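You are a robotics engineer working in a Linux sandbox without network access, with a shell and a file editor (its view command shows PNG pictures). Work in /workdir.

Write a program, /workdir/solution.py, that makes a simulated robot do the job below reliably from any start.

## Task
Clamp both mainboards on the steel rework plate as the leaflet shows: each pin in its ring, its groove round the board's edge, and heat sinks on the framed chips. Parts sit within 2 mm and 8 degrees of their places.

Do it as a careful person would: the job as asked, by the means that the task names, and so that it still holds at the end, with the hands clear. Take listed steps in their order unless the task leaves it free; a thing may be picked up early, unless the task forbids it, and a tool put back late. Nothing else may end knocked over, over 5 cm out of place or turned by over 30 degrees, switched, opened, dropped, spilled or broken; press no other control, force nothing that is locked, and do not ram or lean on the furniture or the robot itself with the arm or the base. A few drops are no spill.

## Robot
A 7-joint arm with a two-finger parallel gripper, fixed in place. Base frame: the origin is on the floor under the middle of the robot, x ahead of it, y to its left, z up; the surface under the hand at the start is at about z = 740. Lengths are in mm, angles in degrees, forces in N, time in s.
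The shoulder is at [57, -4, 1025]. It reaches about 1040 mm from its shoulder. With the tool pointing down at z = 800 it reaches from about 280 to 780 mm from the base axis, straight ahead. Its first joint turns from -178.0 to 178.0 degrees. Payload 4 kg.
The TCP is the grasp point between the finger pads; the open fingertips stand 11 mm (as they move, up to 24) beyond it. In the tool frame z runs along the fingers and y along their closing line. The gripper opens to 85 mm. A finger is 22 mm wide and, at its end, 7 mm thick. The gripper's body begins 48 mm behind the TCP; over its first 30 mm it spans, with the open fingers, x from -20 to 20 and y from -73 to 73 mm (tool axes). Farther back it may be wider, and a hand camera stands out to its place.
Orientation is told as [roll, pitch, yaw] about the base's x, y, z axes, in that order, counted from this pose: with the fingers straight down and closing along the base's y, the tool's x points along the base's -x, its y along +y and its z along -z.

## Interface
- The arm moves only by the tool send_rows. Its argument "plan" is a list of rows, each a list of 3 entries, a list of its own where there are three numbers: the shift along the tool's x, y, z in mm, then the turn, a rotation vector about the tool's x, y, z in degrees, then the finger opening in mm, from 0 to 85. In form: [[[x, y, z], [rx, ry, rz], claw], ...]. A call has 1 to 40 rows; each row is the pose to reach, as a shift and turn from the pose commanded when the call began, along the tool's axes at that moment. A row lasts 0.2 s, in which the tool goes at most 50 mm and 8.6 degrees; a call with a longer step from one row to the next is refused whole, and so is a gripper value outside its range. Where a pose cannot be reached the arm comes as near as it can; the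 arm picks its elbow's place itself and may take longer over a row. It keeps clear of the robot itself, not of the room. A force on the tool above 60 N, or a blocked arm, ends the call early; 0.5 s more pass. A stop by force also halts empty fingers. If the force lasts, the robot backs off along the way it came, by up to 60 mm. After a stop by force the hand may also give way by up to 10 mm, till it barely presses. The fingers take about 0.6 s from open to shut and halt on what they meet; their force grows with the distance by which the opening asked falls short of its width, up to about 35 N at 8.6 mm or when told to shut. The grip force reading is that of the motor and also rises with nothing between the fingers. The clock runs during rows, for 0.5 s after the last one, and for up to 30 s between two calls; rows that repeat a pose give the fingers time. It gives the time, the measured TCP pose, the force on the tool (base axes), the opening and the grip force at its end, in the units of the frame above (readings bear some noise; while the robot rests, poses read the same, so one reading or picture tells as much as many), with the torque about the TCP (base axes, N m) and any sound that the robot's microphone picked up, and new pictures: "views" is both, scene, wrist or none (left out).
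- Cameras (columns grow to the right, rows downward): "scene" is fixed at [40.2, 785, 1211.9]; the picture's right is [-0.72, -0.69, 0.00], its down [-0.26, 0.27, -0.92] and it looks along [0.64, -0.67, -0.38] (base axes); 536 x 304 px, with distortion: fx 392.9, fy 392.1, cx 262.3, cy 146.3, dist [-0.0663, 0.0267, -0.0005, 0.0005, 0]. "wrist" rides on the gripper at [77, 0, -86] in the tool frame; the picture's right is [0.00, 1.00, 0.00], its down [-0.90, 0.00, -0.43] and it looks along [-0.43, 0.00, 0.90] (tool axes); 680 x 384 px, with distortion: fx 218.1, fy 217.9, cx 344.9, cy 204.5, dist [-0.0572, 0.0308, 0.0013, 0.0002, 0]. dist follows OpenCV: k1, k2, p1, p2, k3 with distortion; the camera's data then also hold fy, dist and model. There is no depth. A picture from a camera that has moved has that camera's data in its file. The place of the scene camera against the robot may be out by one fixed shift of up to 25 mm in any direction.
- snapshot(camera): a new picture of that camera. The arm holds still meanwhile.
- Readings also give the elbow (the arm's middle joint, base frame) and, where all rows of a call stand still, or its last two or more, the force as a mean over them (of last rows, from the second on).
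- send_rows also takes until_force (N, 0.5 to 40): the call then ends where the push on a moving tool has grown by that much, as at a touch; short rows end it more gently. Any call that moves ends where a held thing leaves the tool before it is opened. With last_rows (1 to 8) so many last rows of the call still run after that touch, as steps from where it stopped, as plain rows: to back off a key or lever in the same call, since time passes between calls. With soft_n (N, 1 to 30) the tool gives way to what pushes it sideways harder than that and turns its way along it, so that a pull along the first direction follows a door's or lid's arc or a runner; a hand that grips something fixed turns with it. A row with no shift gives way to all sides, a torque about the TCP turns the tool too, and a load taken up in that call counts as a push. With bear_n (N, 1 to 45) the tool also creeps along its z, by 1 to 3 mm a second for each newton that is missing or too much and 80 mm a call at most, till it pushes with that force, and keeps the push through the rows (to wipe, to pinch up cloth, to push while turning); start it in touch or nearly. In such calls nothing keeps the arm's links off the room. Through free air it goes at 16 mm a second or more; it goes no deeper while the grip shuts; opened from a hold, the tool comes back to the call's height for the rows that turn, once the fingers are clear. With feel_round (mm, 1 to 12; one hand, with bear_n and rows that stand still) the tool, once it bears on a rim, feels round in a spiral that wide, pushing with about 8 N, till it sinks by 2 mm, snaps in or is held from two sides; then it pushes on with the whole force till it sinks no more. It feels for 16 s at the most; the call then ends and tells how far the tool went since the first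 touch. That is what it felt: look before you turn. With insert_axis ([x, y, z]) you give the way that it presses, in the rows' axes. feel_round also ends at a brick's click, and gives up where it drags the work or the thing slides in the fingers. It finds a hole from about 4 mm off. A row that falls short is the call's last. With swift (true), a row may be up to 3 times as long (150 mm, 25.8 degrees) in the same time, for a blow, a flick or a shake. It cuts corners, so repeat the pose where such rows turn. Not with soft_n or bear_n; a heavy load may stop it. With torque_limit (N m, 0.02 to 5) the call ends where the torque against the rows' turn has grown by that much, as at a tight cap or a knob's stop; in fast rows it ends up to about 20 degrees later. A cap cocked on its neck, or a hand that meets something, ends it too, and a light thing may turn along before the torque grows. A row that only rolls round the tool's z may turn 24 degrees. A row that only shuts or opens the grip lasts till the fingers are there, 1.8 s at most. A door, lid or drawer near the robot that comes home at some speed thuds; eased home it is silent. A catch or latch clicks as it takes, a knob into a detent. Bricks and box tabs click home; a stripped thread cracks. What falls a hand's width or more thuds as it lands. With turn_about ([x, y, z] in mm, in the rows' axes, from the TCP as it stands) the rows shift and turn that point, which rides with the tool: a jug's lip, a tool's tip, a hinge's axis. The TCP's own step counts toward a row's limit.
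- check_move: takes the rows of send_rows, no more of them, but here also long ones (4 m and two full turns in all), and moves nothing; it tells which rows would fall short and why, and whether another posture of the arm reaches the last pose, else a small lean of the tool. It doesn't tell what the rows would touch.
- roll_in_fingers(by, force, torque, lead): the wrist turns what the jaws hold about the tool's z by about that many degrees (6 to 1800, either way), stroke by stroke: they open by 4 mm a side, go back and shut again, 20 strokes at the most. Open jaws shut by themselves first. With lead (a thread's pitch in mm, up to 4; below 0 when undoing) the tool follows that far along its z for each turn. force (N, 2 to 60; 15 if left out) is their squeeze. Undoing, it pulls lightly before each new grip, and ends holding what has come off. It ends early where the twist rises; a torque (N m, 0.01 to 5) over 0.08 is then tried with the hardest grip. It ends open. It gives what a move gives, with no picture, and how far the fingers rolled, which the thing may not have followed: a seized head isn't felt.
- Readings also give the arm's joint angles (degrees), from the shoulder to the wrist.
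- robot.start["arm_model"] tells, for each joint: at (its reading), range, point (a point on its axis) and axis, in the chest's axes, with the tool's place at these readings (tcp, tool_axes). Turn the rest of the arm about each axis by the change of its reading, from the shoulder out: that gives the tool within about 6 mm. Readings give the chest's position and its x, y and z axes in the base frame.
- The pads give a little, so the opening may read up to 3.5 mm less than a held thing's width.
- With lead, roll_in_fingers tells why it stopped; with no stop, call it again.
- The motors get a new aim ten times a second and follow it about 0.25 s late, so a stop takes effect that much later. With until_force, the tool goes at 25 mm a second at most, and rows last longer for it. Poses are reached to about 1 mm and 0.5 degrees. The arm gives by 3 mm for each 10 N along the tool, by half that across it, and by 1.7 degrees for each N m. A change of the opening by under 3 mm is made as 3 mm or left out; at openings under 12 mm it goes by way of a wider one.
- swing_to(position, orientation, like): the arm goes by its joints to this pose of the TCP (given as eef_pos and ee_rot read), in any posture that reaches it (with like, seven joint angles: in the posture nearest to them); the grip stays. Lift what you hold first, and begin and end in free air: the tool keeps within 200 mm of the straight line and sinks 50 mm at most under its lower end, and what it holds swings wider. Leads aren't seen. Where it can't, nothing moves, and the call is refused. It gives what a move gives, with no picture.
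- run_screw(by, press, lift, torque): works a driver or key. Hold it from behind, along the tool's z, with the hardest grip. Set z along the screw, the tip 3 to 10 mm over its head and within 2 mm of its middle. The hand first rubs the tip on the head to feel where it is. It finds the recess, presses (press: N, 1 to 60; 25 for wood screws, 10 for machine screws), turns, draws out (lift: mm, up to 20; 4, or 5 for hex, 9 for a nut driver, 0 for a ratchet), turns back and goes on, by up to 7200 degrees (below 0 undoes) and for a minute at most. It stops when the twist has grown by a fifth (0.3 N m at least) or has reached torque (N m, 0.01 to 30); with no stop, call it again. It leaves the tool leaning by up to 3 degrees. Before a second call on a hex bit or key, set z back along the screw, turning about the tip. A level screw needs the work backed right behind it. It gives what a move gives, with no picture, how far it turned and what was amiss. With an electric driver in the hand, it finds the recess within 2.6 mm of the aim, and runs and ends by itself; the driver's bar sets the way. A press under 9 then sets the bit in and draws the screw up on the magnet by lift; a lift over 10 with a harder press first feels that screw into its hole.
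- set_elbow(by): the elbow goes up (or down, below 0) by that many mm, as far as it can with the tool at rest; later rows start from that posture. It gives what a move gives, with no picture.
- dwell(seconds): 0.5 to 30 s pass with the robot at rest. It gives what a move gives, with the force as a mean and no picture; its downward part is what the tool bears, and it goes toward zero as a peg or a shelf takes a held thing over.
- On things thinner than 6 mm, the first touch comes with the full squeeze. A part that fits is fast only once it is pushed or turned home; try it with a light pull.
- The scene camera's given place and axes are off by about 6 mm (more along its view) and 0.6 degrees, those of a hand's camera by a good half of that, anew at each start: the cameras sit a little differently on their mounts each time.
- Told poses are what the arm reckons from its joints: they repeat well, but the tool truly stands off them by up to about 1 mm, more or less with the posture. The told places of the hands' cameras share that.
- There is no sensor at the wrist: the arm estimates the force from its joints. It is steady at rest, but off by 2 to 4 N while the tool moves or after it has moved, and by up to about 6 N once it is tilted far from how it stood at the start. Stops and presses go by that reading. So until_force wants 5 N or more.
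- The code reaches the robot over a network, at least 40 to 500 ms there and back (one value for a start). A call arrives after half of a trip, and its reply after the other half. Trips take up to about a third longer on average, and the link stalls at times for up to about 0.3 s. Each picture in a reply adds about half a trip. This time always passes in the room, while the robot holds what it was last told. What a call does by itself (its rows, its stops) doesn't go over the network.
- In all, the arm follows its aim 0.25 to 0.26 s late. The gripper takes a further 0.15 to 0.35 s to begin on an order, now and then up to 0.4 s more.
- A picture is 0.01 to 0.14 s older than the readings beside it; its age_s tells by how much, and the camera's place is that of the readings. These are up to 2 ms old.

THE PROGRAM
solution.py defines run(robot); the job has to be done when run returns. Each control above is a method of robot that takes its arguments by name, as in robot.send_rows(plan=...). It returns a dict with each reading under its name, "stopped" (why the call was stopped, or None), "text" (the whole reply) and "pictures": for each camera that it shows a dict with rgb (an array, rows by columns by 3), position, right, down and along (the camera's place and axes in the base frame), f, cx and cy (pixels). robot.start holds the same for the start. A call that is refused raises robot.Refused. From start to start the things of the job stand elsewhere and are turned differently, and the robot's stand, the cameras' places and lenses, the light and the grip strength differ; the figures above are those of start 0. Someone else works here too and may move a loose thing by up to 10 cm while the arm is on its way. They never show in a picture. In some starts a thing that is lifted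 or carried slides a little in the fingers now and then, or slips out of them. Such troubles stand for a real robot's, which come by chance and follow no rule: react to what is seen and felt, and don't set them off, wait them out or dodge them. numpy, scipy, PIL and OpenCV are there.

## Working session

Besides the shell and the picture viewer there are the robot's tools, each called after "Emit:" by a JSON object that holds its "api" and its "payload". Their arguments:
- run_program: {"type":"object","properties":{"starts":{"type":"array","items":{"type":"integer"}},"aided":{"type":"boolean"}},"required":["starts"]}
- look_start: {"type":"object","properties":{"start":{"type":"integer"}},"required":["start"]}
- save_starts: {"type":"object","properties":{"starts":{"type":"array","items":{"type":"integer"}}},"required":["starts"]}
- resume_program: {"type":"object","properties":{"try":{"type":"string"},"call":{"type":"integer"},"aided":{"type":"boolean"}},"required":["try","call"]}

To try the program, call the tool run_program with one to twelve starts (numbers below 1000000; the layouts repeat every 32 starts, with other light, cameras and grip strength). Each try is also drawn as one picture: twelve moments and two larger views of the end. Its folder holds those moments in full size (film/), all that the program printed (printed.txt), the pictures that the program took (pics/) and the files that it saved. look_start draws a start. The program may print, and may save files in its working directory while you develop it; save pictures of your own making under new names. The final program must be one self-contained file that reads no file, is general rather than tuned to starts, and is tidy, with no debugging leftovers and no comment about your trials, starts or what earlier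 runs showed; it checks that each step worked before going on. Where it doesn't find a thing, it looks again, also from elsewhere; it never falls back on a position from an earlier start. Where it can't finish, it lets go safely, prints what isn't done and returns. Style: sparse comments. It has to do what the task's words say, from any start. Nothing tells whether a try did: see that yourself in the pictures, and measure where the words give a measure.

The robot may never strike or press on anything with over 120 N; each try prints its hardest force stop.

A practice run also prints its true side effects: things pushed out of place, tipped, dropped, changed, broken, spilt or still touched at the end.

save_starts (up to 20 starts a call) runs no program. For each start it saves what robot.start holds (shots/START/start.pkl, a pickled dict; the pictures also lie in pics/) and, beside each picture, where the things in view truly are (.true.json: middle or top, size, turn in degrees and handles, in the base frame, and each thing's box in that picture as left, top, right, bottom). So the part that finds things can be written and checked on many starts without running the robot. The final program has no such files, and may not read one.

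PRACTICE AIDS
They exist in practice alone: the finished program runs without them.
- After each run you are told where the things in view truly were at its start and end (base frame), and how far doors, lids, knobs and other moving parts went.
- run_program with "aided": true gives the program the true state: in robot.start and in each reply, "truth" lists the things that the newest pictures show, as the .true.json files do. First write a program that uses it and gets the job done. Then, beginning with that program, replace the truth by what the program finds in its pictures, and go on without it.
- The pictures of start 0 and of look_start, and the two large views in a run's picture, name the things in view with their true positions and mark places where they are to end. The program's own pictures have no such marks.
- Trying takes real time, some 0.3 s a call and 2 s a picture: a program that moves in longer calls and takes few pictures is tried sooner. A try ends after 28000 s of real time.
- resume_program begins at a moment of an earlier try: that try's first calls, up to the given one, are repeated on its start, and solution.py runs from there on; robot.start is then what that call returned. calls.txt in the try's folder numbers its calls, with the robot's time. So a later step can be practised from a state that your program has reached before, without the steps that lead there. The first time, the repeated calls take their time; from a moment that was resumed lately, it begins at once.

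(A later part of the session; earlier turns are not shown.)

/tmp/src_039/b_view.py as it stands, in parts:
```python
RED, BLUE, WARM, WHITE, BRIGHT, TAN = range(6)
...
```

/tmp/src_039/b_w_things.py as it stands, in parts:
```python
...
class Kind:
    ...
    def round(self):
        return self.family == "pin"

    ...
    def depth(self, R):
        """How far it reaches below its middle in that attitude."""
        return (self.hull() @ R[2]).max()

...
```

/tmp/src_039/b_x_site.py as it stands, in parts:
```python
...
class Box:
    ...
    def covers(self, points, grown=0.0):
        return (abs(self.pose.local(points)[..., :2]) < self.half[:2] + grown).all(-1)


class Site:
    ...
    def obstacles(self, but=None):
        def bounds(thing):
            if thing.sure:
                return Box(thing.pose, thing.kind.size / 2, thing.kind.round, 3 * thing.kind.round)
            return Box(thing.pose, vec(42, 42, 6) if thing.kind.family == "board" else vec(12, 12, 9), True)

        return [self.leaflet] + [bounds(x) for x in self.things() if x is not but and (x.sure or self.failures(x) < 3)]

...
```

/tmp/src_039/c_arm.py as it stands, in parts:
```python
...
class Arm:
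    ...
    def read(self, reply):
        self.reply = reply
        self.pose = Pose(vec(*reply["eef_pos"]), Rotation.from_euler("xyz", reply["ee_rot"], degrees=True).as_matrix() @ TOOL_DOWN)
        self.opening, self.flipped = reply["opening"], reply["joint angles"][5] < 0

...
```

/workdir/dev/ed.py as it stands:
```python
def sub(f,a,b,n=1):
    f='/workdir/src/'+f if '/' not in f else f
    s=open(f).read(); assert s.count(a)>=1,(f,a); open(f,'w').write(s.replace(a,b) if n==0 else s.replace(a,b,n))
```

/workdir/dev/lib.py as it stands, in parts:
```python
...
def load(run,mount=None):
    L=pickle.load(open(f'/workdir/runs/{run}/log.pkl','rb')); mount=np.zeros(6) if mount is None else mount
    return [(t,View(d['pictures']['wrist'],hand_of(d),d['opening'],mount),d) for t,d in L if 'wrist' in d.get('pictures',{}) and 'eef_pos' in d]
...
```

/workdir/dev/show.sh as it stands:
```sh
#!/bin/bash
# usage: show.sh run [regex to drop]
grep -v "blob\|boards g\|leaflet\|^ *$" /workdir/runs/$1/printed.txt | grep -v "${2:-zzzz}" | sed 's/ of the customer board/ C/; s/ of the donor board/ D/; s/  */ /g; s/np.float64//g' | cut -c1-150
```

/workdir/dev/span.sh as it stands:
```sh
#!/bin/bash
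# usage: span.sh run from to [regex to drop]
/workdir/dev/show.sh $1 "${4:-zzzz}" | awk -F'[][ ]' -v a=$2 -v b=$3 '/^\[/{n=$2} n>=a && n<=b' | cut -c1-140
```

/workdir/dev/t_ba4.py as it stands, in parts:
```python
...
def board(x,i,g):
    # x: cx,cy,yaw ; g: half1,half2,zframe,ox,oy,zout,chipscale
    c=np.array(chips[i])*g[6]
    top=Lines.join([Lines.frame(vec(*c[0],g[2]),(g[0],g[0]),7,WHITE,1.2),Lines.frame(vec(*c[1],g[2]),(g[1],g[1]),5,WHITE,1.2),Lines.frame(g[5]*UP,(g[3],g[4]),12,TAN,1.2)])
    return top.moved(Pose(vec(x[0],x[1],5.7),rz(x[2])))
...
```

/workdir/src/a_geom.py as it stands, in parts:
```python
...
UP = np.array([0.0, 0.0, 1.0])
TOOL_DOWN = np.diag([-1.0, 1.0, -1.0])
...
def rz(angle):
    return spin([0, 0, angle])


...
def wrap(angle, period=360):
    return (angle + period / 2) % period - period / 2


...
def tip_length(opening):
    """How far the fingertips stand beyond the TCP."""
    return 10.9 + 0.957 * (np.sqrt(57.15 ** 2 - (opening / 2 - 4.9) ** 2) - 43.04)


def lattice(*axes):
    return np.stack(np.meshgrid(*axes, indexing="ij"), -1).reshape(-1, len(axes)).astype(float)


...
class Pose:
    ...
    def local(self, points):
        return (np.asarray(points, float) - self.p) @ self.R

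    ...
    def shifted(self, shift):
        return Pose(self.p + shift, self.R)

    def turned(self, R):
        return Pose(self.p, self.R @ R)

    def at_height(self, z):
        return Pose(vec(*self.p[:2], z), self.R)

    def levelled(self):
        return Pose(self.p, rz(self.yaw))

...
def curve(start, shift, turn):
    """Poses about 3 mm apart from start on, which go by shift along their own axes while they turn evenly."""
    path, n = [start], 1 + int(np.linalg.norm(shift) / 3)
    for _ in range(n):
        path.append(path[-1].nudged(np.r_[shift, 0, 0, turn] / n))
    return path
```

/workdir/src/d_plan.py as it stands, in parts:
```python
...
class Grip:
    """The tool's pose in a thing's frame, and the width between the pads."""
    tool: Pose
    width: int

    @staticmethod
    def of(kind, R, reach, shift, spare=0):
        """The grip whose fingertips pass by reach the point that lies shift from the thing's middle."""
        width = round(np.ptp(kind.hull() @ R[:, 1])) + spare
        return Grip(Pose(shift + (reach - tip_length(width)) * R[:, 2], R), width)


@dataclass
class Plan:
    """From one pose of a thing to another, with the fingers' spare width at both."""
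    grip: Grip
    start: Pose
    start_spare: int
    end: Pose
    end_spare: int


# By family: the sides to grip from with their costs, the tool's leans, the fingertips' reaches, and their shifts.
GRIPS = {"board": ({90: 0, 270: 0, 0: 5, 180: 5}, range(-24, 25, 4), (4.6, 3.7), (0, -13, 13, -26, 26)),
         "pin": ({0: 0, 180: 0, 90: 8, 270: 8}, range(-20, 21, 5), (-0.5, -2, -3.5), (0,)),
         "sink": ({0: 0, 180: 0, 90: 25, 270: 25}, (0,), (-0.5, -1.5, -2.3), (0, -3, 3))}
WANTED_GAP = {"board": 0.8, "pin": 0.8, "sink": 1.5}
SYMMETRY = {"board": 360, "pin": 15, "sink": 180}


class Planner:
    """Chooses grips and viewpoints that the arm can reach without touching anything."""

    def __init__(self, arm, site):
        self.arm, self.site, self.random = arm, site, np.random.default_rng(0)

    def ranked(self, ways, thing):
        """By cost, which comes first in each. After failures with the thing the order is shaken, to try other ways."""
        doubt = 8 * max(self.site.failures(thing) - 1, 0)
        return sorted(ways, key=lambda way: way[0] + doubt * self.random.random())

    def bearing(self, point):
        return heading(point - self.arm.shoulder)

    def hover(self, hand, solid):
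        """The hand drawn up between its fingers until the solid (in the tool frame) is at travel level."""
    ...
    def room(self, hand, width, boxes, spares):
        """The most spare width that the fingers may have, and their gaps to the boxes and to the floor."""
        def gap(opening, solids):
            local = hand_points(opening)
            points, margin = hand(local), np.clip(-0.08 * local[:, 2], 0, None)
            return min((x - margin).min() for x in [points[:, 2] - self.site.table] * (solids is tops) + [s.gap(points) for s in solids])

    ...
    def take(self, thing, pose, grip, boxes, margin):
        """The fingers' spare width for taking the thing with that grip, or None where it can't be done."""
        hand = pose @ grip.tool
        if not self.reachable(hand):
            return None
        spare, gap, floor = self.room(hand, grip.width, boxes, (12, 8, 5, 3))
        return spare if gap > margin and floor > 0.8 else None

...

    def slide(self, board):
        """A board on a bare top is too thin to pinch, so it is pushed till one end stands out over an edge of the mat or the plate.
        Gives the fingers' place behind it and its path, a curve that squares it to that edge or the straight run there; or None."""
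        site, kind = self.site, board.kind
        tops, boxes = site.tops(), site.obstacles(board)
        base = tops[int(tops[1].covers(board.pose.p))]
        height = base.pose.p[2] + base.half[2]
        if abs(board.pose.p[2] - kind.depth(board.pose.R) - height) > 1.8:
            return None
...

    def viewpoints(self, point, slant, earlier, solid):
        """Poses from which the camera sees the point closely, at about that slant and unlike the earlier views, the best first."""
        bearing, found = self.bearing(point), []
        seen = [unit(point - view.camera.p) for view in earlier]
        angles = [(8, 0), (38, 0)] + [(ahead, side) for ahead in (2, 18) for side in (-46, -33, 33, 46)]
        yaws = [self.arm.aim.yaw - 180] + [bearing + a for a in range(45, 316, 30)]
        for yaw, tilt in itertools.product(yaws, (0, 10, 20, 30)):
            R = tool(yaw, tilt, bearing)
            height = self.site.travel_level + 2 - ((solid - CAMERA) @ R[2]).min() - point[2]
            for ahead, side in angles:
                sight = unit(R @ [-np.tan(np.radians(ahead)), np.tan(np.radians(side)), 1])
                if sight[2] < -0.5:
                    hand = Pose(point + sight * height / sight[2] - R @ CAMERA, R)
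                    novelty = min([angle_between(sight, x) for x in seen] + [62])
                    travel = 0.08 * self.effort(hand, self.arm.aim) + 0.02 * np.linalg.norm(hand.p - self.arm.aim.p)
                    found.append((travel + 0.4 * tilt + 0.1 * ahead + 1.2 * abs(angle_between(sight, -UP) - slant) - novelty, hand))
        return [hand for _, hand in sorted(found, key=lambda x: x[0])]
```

```bash
cd /workdir && python3 - <<'E'
exec(open('dev/lib.py').read())
L=pickle.load(open('runs/048_start105/log.pkl','rb'))
for e in L:
    if 50<=e['call']<=53 or 62<=e['call']<=70:
        print(e['call'],e['rows'],e['opts'].get('until_force'),'aim',np.round(e['aim'][0],1),'pos',e['eef_pos'],'rot',e['ee_rot'],'F',e['force'],'op',e['opening'],e['grip_force'],str(e['stopped'])[:50])
E
dev/span.sh 048_start105 63 69 | cut -c1-140; ls runs/048_start105/pics | head -30 | tr '\n' ' '
```

```text
50 16 5 aim [630.1 121.7 761.6] pos [630.1, 121.7, 765.7] rot [-0.1, 0.0, -143.9] F [-0.1, 0.1, 1.3] op 54.4 0.2 stopped in row 16: the force on the tool changed b
51 3 15 aim [630.1 121.7 763.5] pos [630.1, 121.6, 765.7] rot [-0.1, 0.0, -143.9] F [-1.1, -0.1, 4.0] op 54.4 0.2 None
52 21 16 aim [582.1  82.6 764.4] pos [600.5, 89.2, 769.9] rot [0.3, -0.2, -167.5] F [-3.5, 0.3, 4.9] op 51.3 0.7 stopped in row 17: the force on the tool changed b
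53 5 None aim [600.5  89.4 799.8] pos [600.8, 90.9, 798.0] rot [0.0, 0.2, -167.0] F [0.1, 0.0, -0.9] op 54.1 0.3 None
62 10 7 aim [568.   92.8 769.4] pos [567.9, 93.0, 769.6] rot [-1.9, -0.9, -76.9] F [0.3, 0.9, 1.0] op 58.1 0.0 None
63 2 None aim [568.   92.8 769.4] pos [568.3, 93.1, 770.6] rot [-2.1, -1.2, -76.9] F [-0.3, 1.2, 2.9] op 45.9 19.7 None
64 6 None aim [569.3  93.1 804.8] pos [569.3, 93.0, 804.5] rot [-2.1, -1.2, -76.9] F [0.0, 0.3, -1.8] op 45.9 19.5 None
65 6 None aim [552.5   1.1 801.6] pos [552.5, 0.8, 801.3] rot [-0.1, 4.1, -97.5] F [0.3, 0.4, 0.2] op 45.9 19.3 None
66 7 7 aim [552.5   1.6 783.1] pos [552.2, 1.7, 782.8] rot [1.3, 3.6, -97.3] F [0.3, 0.2, 1.2] op 45.9 19.7 None
67 16 5 aim [552.6   2.  772.1] pos [550.1, 2.7, 778.8] rot [1.6, 3.3, -97.2] F [-3.7, 1.0, 3.1] op 40.1 2.5 stopped in row 10: the force on the tool changed b
68 5 None aim [549.4   2.8 803. ] pos [551.7, 2.9, 789.4] rot [1.7, 3.3, -97.3] F [-2.7, 1.5, -0.4] op 39.4 1.1 stopped in row 3: the held thing left the tool; th
69 3 None aim [551.3   3.  803.1] pos [551.5, 2.7, 803.4] rot [1.7, 3.3, -97.3] F [-1.0, 1.2, -1.3] op 42.5 0.1 None
70 14 None aim [444.2  86.4 959.5] pos [444.7, 85.7, 959.8] rot [0.0, 0.1, 179.9] F [0.1, 0.6, 0.2] op 85.3 0.1 None
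[63 204] gripped 45.9 19.7 [ 0.22 0.29 -1.22]
[65 207] plate moved [ 0.15 -0.43 0.24] [0.07 0.01 0.05] share [0.89]
[65 207] held share 0.85
[65 207] gauge in hand [ 0.17 -0.46 -1.05] error [ 0.32 0.59 25.25] [-0.69 -1.46 -0.14]
[66 210] plate moved [0.11 0.2 0.15] [0.03 0.01 0.01] share [0.92]
[66 210] held share 0.80
[66 210] gauge in hand [-0.47 -0.22 0.05] error [0.4 0.16 6.74] [-0.43 -0.22 -0.23]
Looking again: a part slipped out of the fingers.
[68 214] STOP stopped in row 3: the held thing left the tool; the commanded pose is now the measured one
Looking again: the hand is caught.
056_wrist.json 056_wrist.png 058_wrist.json 058_wrist.png 059_wrist.json 059_wrist.png 060_wrist.json 060_wrist.png 062_wrist.json 062_wrist.png 063_wrist.json 063_wrist.png 064_wrist.json 064_wrist.png 066_wrist.json 066_wrist.png 067_wrist.json 067_wrist.png 071_wrist.json 071_wrist.png 075_wrist.json 075_wrist.png 076_wrist.json 076_wrist.png 077_wrist.json 077_wrist.png 078_wrist.json 078_wrist.png 080_wrist.json 080_wrist.png 
```

```bash
cd /workdir && python3 - <<'E'
exec(open('dev/ed.py').read())
s=open('src/d_plan.py').read()
a=s.index('    def slide(self, board):'); b=s.index('    def viewpoints(')
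s=s[:a]+'''    @staticmethod
    def pushes(kind, start, base):
        """Pushes toward the edges of the base: the side pushed toward, the board's path, where it is to end, and the way out there."""
        for side, facing in itertools.product(range(0, 360, 90), repeat=2):
            ahead, edge = rz(side)[:, 0], base.pose.turned(rz(facing))
            out, brink = edge.R[:, 0], abs(base.half @ rz(facing))[0] - 7
            skew, slant, run = wrap(edge.yaw + 90 - start.yaw, 180), out @ start.R @ ahead, brink - edge.local(start.p)[0]
            if side % 180 and slant > 0.96 and run > 2:
                path = curve(start, ahead * run / slant, 0)
                yield side, path, path[-1], out
            for turn in (0,) if side % 180 else (0, np.clip(skew, -35, 35)):
                path = curve(start, ahead * max(1.6 * abs(turn), 22), turn)
                yield side, path, Pose(path[-1].p + (brink - edge.local(path[-1].p)[0]) * out, rz(start.yaw + skew)), out

    def slide(self, board):
        """A board on a bare top is too thin to pinch, so it is pushed till one end stands out over an edge of the mat or the plate.
        Gives the fingers' place behind the board and its path for the next push, or None."""
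        site, kind = self.site, board.kind
        tops, boxes = site.tops(), site.obstacles(board)
        base = tops[int(tops[1].covers(board.pose.p))]
        height = base.pose.p[2] + base.half[2]
        if abs(board.pose.p[2] - kind.depth(board.pose.R) - height) > 1.8:
            return None
        start, ways = board.pose.levelled().at_height(height + 1.7), []
        fixed = [site.leaflet] + [box for box in tops if box.pose.p[2] + box.half[2] > height]
        outline = kind.top.points[kind.top.layer == TAN][::2] + 2 * UP
        for side, path, end, out in self.pushes(kind, start, base):
            (deep, wide, _), ahead = abs(kind.size @ rz(side)).round(), rz(side)[:, 0]
            pusher = Pose((tip_length(wide - 16) - 1.7) * UP - (deep / 2 + 10) * ahead, rz(side) @ TOOL_DOWN)
            path = [start.shifted(-3 * start.R @ ahead)] + path
            tips = np.array([(pose @ pusher)(lattice([-11, 0, 11], [-wide / 2, wide / 2], [tip_length(wide - 16) - 2])) for pose in path])
            if base.covers(path[-1].p, -5) and min(box.gap(x).min() for x, group in ((tips, fixed), (tips[0], boxes)) for box in group) > 1:
                later = curve(end, end.local(path[-1].p), 0)
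                swept = np.vstack([pose(outline) for pose in (path + later)[::3]])
                brushes = sum(weight * np.maximum(4 - box.gap(swept), 0).sum() for weight, group in ((3, fixed), (1, boxes)) for box in group)
                cost = 0.1 * (len(path) + len(later)) + 0.3 * abs(wrap(end.yaw - path[-1].yaw)) + 5 * (end is not path[-1]) + brushes
                grips = [Grip.of(kind, rz(a) @ TOOL_DOWN, 4.6, 26 * np.round(out @ end.R)) for a in (90, 270)]
                ways += [(cost, Grip(pusher.turned(rz(flip)), int(wide - 16)), path, end, grips) for flip in (0, 180)]
        for _, pusher, path, end, grips in self.ranked(ways, board):
            hands = [pose @ pusher.tool for pose in path]
            joints = [self.arm.joints(hand) for hand in hands]
            if (all(q is not None for q in joints) and abs(np.diff(joints, axis=0)).max() < 40
                    and all(self.room(hand, pusher.width, [site.leaflet], (0,))[1] > 1 for hand in hands[::4])
                    and any(self.take(board, end, grip, boxes, 3) for grip in grips)):
                return pusher, path
        return None

'''+s[b:]
s=s.replace("def pushes(kind, start, base)","def pushes(start, base)").replace("self.pushes(kind, start, base)","self.pushes(start, base)")
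open('src/d_plan.py','w').write(s)
E
python3 dev/build.py; grep -n "leaflet\|blob" runs/041_start105/printed.txt | sed -n 1,40p | cut -c1-150 | tail -16; cat dev/lib.py | head -20
```

```text
1797 lines
34:[15 63]    blob blue 15.0 [ 476. -301.] -143 171.0 0.67
35:[15 63]    blob red 15.0 [ 738. -243.] -1 171.0 0.55
36:[15 63]    blob copper 11.0 [378. -62.] 24 168.75 0.43
37:[15 63]    blob yellow 15.0 [ 676. -260.] 52 148.5 0.58
38:[15 63]    blob copper 11.0 [477. 287.] 30 121.5 0.53
66:[44 146]    blob copper 16.0 [738. 137.] 23 281.25 0.62
67:[44 146]    blob copper 16.0 [599. 288.] 30 240.75 0.48
68:[44 146]    blob blue 15.0 [ 461. -359.] -143 218.25 0.66
69:[44 146]    blob red 15.0 [ 505. -382.] -4 195.75 0.81
70:[44 146]    blob blue 15.0 [ 476. -300.] -143 182.25 0.67
71:[44 146]    blob blue 15.0 [ 614. -313.] -143 177.75 0.67
72:[44 146]    blob red 15.0 [ 738. -243.] 0 175.5 0.55
73:[44 146]    blob blue 15.0 [ 719. -136.] -143 162.0 0.63
74:[44 146]    blob copper 11.0 [377. -62.] 25 155.25 0.48
75:[44 146]    blob yellow 15.0 [ 676. -260.] 53 155.25 0.60
76:[44 146]    blob red 15.0 [ 656. -224.] 1 126.0 0.53
import glob,pickle,time,sys,json
for _f in sorted(glob.glob('/workdir/src/*.py')): exec(compile(open(_f).read(),_f,'exec'))
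def note(*a):
    if VERB: print(*a)
VERB=True
np.set_printoptions(precision=2,suppress=True,linewidth=200)
def hand_of(d): return Pose(vec(*d["eef_pos"]), Rotation.from_euler("xyz", d["ee_rot"], degrees=True).as_matrix() @ TOOL_DOWN)
def load(run,mount=None):
    L=pickle.load(open(f'/workdir/runs/{run}/log.pkl','rb')); mount=np.zeros(6) if mount is None else mount
    return [(t,View(d['pictures']['wrist'],hand_of(d),d['opening'],mount),d) for t,d in L if 'wrist' in d.get('pictures',{}) and 'eef_pos' in d]
def mont(ims,cols,out='/tmp/a.png'):
    ims=[np.clip(i,0,255).astype(np.uint8) for i in ims]; ims=[np.dstack([i]*3) if i.ndim==2 else i for i in ims]
    h=max(i.shape[0] for i in ims); w=max(i.shape[1] for i in ims)
    ims=[cv2.copyMakeBorder(np.ascontiguousarray(i),0,h-i.shape[0],0,w-i.shape[1],0) for i in ims]
    while len(ims)%cols: ims.append(ims[0]*0)
    cv2.imwrite(out,np.vstack([np.hstack(ims[i:i+cols]) for i in range(0,len(ims),cols)])[...,::-1])
def crop(v,P,half=30,sc=4,pts=(),txt=''):
    u=np.round(v.project(np.array(P,float))).astype(int); u=np.clip(u,0,[679,383])
    im=cv2.copyMakeBorder(v.rgb,half,half,half,half,0)[u[1]:u[1]+2*half,u[0]:u[0]+2*half]
    im=cv2.resize(im,None,fx=sc,fy=sc,interpolation=cv2.INTER_CUBIC)
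```

```bash
cd /workdir && ls && wc -l src/* && grep -n "def \|^class " src/d_plan.py src/e_job.py src/c_arm.py
```

```text
dev
ls.py
mont.py
pics
runs
shots
solution.py
src
st.py
start0
  144 src/a_geom.py
  175 src/b_view.py
  299 src/b_w_things.py
  255 src/b_x_site.py
  117 src/c_arm.py
  233 src/d_plan.py
  530 src/e_job.py
 1753 total
src/d_plan.py:4:class Grip:
src/d_plan.py:10:    def of(kind, R, reach, shift, spare=0):
src/d_plan.py:17:class Plan:
src/d_plan.py:34:class Planner:
src/d_plan.py:37:    def __init__(self, arm, site):
src/d_plan.py:40:    def ranked(self, ways, thing):
src/d_plan.py:45:    def bearing(self, point):
src/d_plan.py:48:    def hover(self, hand, solid):
src/d_plan.py:53:    def free(self, hand, solid):
src/d_plan.py:58:    def reachable(self, hand):
src/d_plan.py:61:    def effort(self, hand, before):
src/d_plan.py:66:    def room(self, hand, width, boxes, spares):
src/d_plan.py:68:        def gap(opening, solids):
src/d_plan.py:82:    def take(self, thing, pose, grip, boxes, margin):
src/d_plan.py:90:    def direct(self, thing, place):
src/d_plan.py:117:    def free_spots(self, thing):
src/d_plan.py:127:    def restage(self, thing):
src/d_plan.py:151:    def can_right(self, kind, pose):
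src/d_plan.py:157:    def set_down(self, kind, grip, attitude, spots, boxes, before):
src/d_plan.py:171:    def pushes(start, base):
src/d_plan.py:184:    def slide(self, board):
src/d_plan.py:217:    def viewpoints(self, point, slant, earlier, solid):
src/e_job.py:4:class Held:
src/e_job.py:12:class Hand:
src/e_job.py:15:    def __init__(self, robot, site):
src/e_job.py:20:    def view(self):
src/e_job.py:25:    def solid(self, claw=None):
src/e_job.py:31:    def move(self, path, claw=None, **options):
src/e_job.py:38:    def straight(self, goal, step=45.0, rest=0, **options):
src/e_job.py:41:    def set_claw(self, claw):
src/e_job.py:44:    def rise(self):
src/e_job.py:49:    def unwind(self):
src/e_job.py:58:    def go(self, goals, claw=None):
src/e_job.py:77:    def look_at(self, point, slant, earlier=()):
src/e_job.py:80:    def feel(self, goal, overshoot=4.0):
src/e_job.py:94:    def grasp(self, thing, plan):
src/e_job.py:110:    def push(self, board, pusher, path):
src/e_job.py:122:    def release(self, spare):
src/e_job.py:130:    def set_down(self, goal, spare):
src/e_job.py:141:    def come_clear(self):
src/e_job.py:153:class Job:
src/e_job.py:154:    def __init__(self, robot):
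src/e_job.py:160:    def find_mat(self):
src/e_job.py:174:    def survey(self):
src/e_job.py:184:    def prepare(self):
src/e_job.py:214:    def look_again(self):
src/e_job.py:222:    def inspect(self, thing):
src/e_job.py:243:    def pick(self, thing, plan):
src/e_job.py:257:    def lift(self, thing):
src/e_job.py:264:    def unhook(self, pin):
src/e_job.py:275:    def gauge(self, place, rest=None):
src/e_job.py:292:    def holding_at(self, pose):
src/e_job.py:296:    def seat_board(self, place):
src/e_job.py:310:    def seat_pin(self, place):
src/e_job.py:318:    def slide_pin(self, place, level):
src/e_job.py:335:    def seat_sink(self, place):
src/e_job.py:352:    def measure(self, place, views):
src/e_job.py:363:    def sits_well(self, place, pose):
src/e_job.py:371:    def overlook(self, board, side, doubted):
src/e_job.py:382:    def audit(self, board):
src/e_job.py:403:    def choose(self, place):
src/e_job.py:415:    def advance(self, place):
src/e_job.py:433:    def seat(self, thing, place, plan):
src/e_job.py:449:    def set_aside(self, thing):
src/e_job.py:469:    def open_places(self):
src/e_job.py:472:    def begin(self):
src/e_job.py:483:    def work(self):
src/e_job.py:507:    def withdraw(self):
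src/e_job.py:513:def run(robot):
src/c_arm.py:4:def hand_points(opening):
src/c_arm.py:19:class Arm:
src/c_arm.py:22:    def __init__(self, robot):
src/c_arm.py:32:    def read(self, reply):
src/c_arm.py:37:    def joints(self, pose):
src/c_arm.py:50:    def line(a, b, long_way=False, step=45.0):
src/c_arm.py:62:    def route(self, a, b, free):
src/c_arm.py:64:        def via(x, rise, pull):
src/c_arm.py:69:        def upright(x):
src/c_arm.py:88:    def follow(self, path, claw=None, look=False, **options):
src/c_arm.py:112:    def swing(self, goal):
```

```bash
cd /workdir && cat src/d_plan.py
```

```text
@dataclass(eq=False)
class Grip:
    """The tool's pose in a thing's frame, and the width between the pads."""
    tool: Pose
    width: int

    @staticmethod
    def of(kind, R, reach, shift, spare=0):
        """The grip whose fingertips pass by reach the point that lies shift from the thing's middle."""
        width = round(np.ptp(kind.hull() @ R[:, 1])) + spare
        return Grip(Pose(shift + (reach - tip_length(width)) * R[:, 2], R), width)


@dataclass
class Plan:
    """From one pose of a thing to another, with the fingers' spare width at both."""
    grip: Grip
    start: Pose
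    start_spare: int
    end: Pose
    end_spare: int


# By family: the sides to grip from with their costs, the tool's leans, the fingertips' reaches, and their shifts.
GRIPS = {"board": ({90: 0, 270: 0, 0: 5, 180: 5}, range(-24, 25, 4), (4.6, 3.7), (0, -13, 13, -26, 26)),
         "pin": ({0: 0, 180: 0, 90: 8, 270: 8}, range(-20, 21, 5), (-0.5, -2, -3.5), (0,)),
         "sink": ({0: 0, 180: 0, 90: 25, 270: 25}, (0,), (-0.5, -1.5, -2.3), (0, -3, 3))}
WANTED_GAP = {"board": 0.8, "pin": 0.8, "sink": 1.5}
SYMMETRY = {"board": 360, "pin": 15, "sink": 180}


class Planner:
    """Chooses grips and viewpoints that the arm can reach without touching anything."""

    def __init__(self, arm, site):
        self.arm, self.site, self.random = arm, site, np.random.default_rng(0)

    def ranked(self, ways, thing):
        """By cost, which comes first in each. After failures with the thing the order is shaken, to try other ways."""
        doubt = 8 * max(self.site.failures(thing) - 1, 0)
        return sorted(ways, key=lambda way: way[0] + doubt * self.random.random())

    def bearing(self, point):
        return heading(point - self.arm.shoulder)

    def hover(self, hand, solid):
        """The hand drawn up between its fingers until the solid (in the tool frame) is at travel level."""
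        out = unit(UP - hand.R[2, 1] * hand.R[:, 1])
        return hand.shifted(out * max(self.site.travel_level + 2 - hand(solid)[:, 2].min(), 0) / out[2])

    def free(self, hand, solid):
        points = hand(solid)
        margin = np.clip(-0.08 * solid[:, 2], 0, None)
        return points[:, 2].min() > self.site.travel_level - 3 and (self.site.leaflet.gap(points) - margin).min() > 2

    def reachable(self, hand):
        return all(self.arm.joints(hand.shifted(rise * UP)) is not None for rise in (0, 40))

    def effort(self, hand, before):
        """The wrist's turn from before to hand, and more where it ends near its stop."""
        a, b = (wrap(x.yaw - self.bearing(x.p)) for x in (hand, before))
        return abs(a - b) + 3 * max(abs(a) - 120, 0)

    def room(self, hand, width, boxes, spares):
        """The most spare width that the fingers may have, and their gaps to the boxes and to the floor."""
        def gap(opening, solids):
            local = hand_points(opening)
            points, margin = hand(local), np.clip(-0.08 * local[:, 2], 0, None)
            return min((x - margin).min() for x in [points[:, 2] - self.site.table] * (solids is tops) + [s.gap(points) for s in solids])

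        tops = self.site.tops()
        boxes = [box for box in boxes if box is self.site.leaflet or box.gap(hand.p) < 170]
        shut, floor = gap(width, boxes), gap(width, tops)
        for spare in spares:
            wide, wide_floor = gap(width + spare, boxes), gap(width + spare, tops)
            if wide > min(shut - 0.1, 1.5) and wide_floor > min(floor - 0.1, 1.5):
                break
        return spare, min(shut, wide), min(floor, wide_floor)

    def take(self, thing, pose, grip, boxes, margin):
        """The fingers' spare width for taking the thing with that grip, or None where it can't be done."""
        hand = pose @ grip.tool
        if not self.reachable(hand):
            return None
        spare, gap, floor = self.room(hand, grip.width, boxes, (12, 8, 5, 3))
        return spare if gap > margin and floor > 0.8 else None

    def direct(self, thing, place):
        """A plan that takes the thing straight to its place, or None."""
        kind, boxes, end = thing.kind, self.site.obstacles(thing), self.site.plate @ self.site.target(place)
        if kind.family == "sink":
            end = end @ place.entry()
        (sides, leans, reaches, shifts), options = GRIPS[kind.family], []
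        for side, lean, reach, shift in itertools.product(sides, leans, reaches, shifts):
            corner = 9 * abs(np.tan(np.radians(lean))) * (kind.family == "board")  # a leaning fingertip's corner reaches deeper
            grip = Grip.of(kind, rz(side) @ spin([0, lean, 0]) @ TOOL_DOWN, reach - corner, shift * rz(side)[:, 0])
            hand = end @ grip.tool
            if self.reachable(hand):
                spare, gap, floor = self.room(hand, grip.width, boxes, (8, 5, 3, 2))
                outside = np.linalg.norm((hand(CAMERA) - self.site.plate.p)[:2])
                cost = sides[side] + 0.6 * abs(lean) + 2 * (reaches[0] - reach) + 0.5 * abs(shift) + 0.05 * outside
                if floor > 1 and gap > -2:
                    options.append((cost + 15 * max(WANTED_GAP[kind.family] - gap, 0), gap, grip, spare))
        best_gap = max((x[1] for x in options), default=0)
        starts = [thing.pose.turned(rz(a)) for a in range(0, 360, SYMMETRY[kind.family])]
        ways = [(cost + 0.02 * (self.effort(start @ grip.tool, self.arm.aim) + self.effort(end @ grip.tool, start @ grip.tool)),
                 start, grip, spare) for cost, gap, grip, spare in options if gap > min(best_gap - 0.8, 0.3) for start in starts]
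        ways = self.ranked(ways, thing)
        for margin in (1.5, 0.5, min(best_gap - 1, 0)) if self.site.nearly_placed(thing) else (1.5, 0.5):
            for _, start, grip, end_spare in ways:
                if spare := self.take(thing, start, grip, boxes, margin):
                    return Plan(grip, start, spare, end, end_spare)
        return None

    def free_spots(self, thing):
        """Clear spots on the mat in easy reach, the nearest first."""
        site = self.site
        x, y = site.mat.half[:2] - 35
        spots = site.mat.pose(lattice(np.arange(-x, x, 15), np.arange(-y, y, 15), [3]))
        room = np.min([box.gap(spots) for box in site.obstacles(thing) + site.tops()[1:]], axis=0)
        out = np.linalg.norm((spots - self.arm.shoulder)[:, :2], axis=1)
        cost = 12 * np.maximum(60 - room, 0) + 3 * np.maximum(abs(out - 500) - 70, 0) + 0.3 * np.linalg.norm(spots - thing.pose.p, axis=1)
        return [spots[i] for i in np.argsort(cost)[:30:6] if room[i] > 22]

    def restage(self, thing):
        """A plan that sets a small part on a clear spot, turned as far toward upright as one move allows, or None."""
        kind, boxes, spots = thing.kind, self.site.obstacles(thing), self.free_spots(thing)
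        on_end = kind.round and abs(thing.pose.R[2, 2]) > 0.7
        sides = [rz(a) for a in range(0, 360, 30 if on_end else 90)] + [spin([a, 0, 0]) for a in (90, -90)]
        ways = []
        for side, lean in itertools.product(sides, range(-180, 180, 5)):
            R = side @ spin([0, lean, 0]) @ TOOL_DOWN
            slant = angle_between(thing.pose.R @ R[:, 2], -UP)
            if slant > 52:
                continue
            grips = [(3 * abs(shift) - 4 * reach, Grip.of(kind, R, reach, shift * R[:, 0])) for reach in (4, 2.5, 1, -0.5, -2) for shift in (0, -6, 6)]
            for tilt in range(-50, 51, 5):
                attitude = spin([0, tilt, 0]) @ TOOL_DOWN @ R.T
                rest = kind.at_rest(attitude)
                if (fall := turn_between(attitude, rest)) < 27:
                    cost = 2 * angle_between(rest[:, 2], UP) + 1.2 * fall + 0.25 * (slant + abs(tilt))
                    ways += [(cost + extra, grip, attitude) for extra, grip in grips]
        take = cache(lambda grip, margin: self.take(thing, thing.pose, grip, boxes, margin))
        for margin, (_, grip, attitude) in itertools.product((1.5, 0.2, -1), self.ranked(ways, thing)):
            if take(grip, margin) and (end := self.set_down(kind, grip, attitude, spots, boxes, thing.pose @ grip.tool)):
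                return Plan(grip, thing.pose, take(grip, margin), end, 10)
        return None

    def can_right(self, kind, pose):
        """False if the thing would lie on its side with its top where the arm can't lean in from."""
        top = kind.at_rest(pose.R)[:, 2]
        leans = [tool(heading(top) + flip, 45, heading(-top)) for flip in (0, 180)]
        return abs(top[2]) > 0.7 or any(self.reachable(Pose(pose.p - 22 * R[:, 2], R)) for R in leans)

    def set_down(self, kind, grip, attitude, spots, boxes, before):
        """A pose of that attitude on one of the spots in which the hand can let go of the thing, or None."""
        for spot in spots:
            ends = [Pose(spot + kind.depth(attitude) * UP, rz(yaw) @ attitude) for yaw in range(0, 360, 20)]
            ends = [end for end in ends if self.reachable(end @ grip.tool) and self.can_right(kind, end)]
            for end in sorted(ends, key=lambda x: self.effort(x @ grip.tool, before) + abs(self.arm.joints(x @ grip.tool)[4]))[:5]:
                _, gap, floor = self.room(end @ grip.tool, grip.width, boxes, (10,))
                if floor < 1.2:
                    break
                if gap > 6:
                    return end
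        return None

    @staticmethod
    def pushes(start, base):
        """Pushes toward the edges of the base: the side pushed toward, the board's path, where it is to end, and the way out there."""
        for side, facing in itertools.product(range(0, 360, 90), repeat=2):
            ahead, edge = rz(side)[:, 0], base.pose.turned(rz(facing))
            out, brink = edge.R[:, 0], abs(base.half @ rz(facing))[0] - 7
            skew, slant, run = wrap(edge.yaw + 90 - start.yaw, 180), out @ start.R @ ahead, brink - edge.local(start.p)[0]
            if side % 180 and slant > 0.96 and run > 2:
                path = curve(start, ahead * run / slant, 0)
                yield side, path, path[-1], out
            for turn in (0,) if side % 180 else (0, np.clip(skew, -35, 35)):
                path = curve(start, ahead * max(1.6 * abs(turn), 22), turn)
                yield side, path, Pose(path[-1].p + (brink - edge.local(path[-1].p)[0]) * out, rz(start.yaw + skew)), out

    def slide(self, board):
        """A board on a bare top is too thin to pinch, so it is pushed till one end stands out over an edge of the mat or the plate.
        Gives the fingers' place behind the board and its path for the next push, or None."""
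        site, kind = self.site, board.kind
        tops, boxes = site.tops(), site.obstacles(board)
        base = tops[int(tops[1].covers(board.pose.p))]
        height = base.pose.p[2] + base.half[2]
        if abs(board.pose.p[2] - kind.depth(board.pose.R) - height) > 1.8:
            return None
        start, ways = board.pose.levelled().at_height(height + 1.7), []
        fixed = [site.leaflet] + [box for box in tops if box.pose.p[2] + box.half[2] > height]
        outline = kind.top.points[kind.top.layer == TAN][::2] + 2 * UP
        for side, path, end, out in self.pushes(start, base):
            (deep, wide, _), ahead = abs(kind.size @ rz(side)).round(), rz(side)[:, 0]
            pusher = Pose((tip_length(wide - 16) - 1.7) * UP - (deep / 2 + 10) * ahead, rz(side) @ TOOL_DOWN)
            path = [start.shifted(-3 * start.R @ ahead)] + path
            tips = np.array([(pose @ pusher)(lattice([-11, 0, 11], [-wide / 2, wide / 2], [tip_length(wide - 16) - 2])) for pose in path])
            if base.covers(path[-1].p, -5) and min(box.gap(x).min() for x, group in ((tips, fixed), (tips[0], boxes)) for box in group) > 1:
                later = curve(end, end.local(path[-1].p), 0)
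                swept = np.vstack([pose(outline) for pose in (path + later)[::3]])
                brushes = sum(weight * np.maximum(4 - box.gap(swept), 0).sum() for weight, group in ((3, fixed), (1, boxes)) for box in group)
                cost = 0.1 * (len(path) + len(later)) + 0.3 * abs(wrap(end.yaw - path[-1].yaw)) + 5 * (end is not path[-1]) + brushes
                grips = [Grip.of(kind, rz(a) @ TOOL_DOWN, 4.6, 26 * np.round(out @ end.R)) for a in (90, 270)]
                ways += [(cost, Grip(pusher.turned(rz(flip)), int(wide - 16)), path, end, grips) for flip in (0, 180)]
        for _, pusher, path, end, grips in self.ranked(ways, board):
            hands = [pose @ pusher.tool for pose in path]
            joints = [self.arm.joints(hand) for hand in hands]
            if (all(q is not None for q in joints) and abs(np.diff(joints, axis=0)).max() < 40
                    and all(self.room(hand, pusher.width, [site.leaflet], (0,))[1] > 1 for hand in hands[::4])
                    and any(self.take(board, end, grip, boxes, 3) for grip in grips)):
                return pusher, path
        return None

    def viewpoints(self, point, slant, earlier, solid):
        """Poses from which the camera sees the point closely, at about that slant and unlike the earlier views, the best first."""
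        bearing, found = self.bearing(point), []
        seen = [unit(point - view.camera.p) for view in earlier]
        angles = [(8, 0), (38, 0)] + [(ahead, side) for ahead in (2, 18) for side in (-46, -33, 33, 46)]
        yaws = [self.arm.aim.yaw - 180] + [bearing + a for a in range(45, 316, 30)]
        for yaw, tilt in itertools.product(yaws, (0, 10, 20, 30)):
            R = tool(yaw, tilt, bearing)
            height = self.site.travel_level + 2 - ((solid - CAMERA) @ R[2]).min() - point[2]
            for ahead, side in angles:
                sight = unit(R @ [-np.tan(np.radians(ahead)), np.tan(np.radians(side)), 1])
                if sight[2] < -0.5:
                    hand = Pose(point + sight * height / sight[2] - R @ CAMERA, R)
                    novelty = min([angle_between(sight, x) for x in seen] + [62])
                    travel = 0.08 * self.effort(hand, self.arm.aim) + 0.02 * np.linalg.norm(hand.p - self.arm.aim.p)
                    found.append((travel + 0.4 * tilt + 0.1 * ahead + 1.2 * abs(angle_between(sight, -UP) - slant) - novelty, hand))
        return [hand for _, hand in sorted(found, key=lambda x: x[0])]
```

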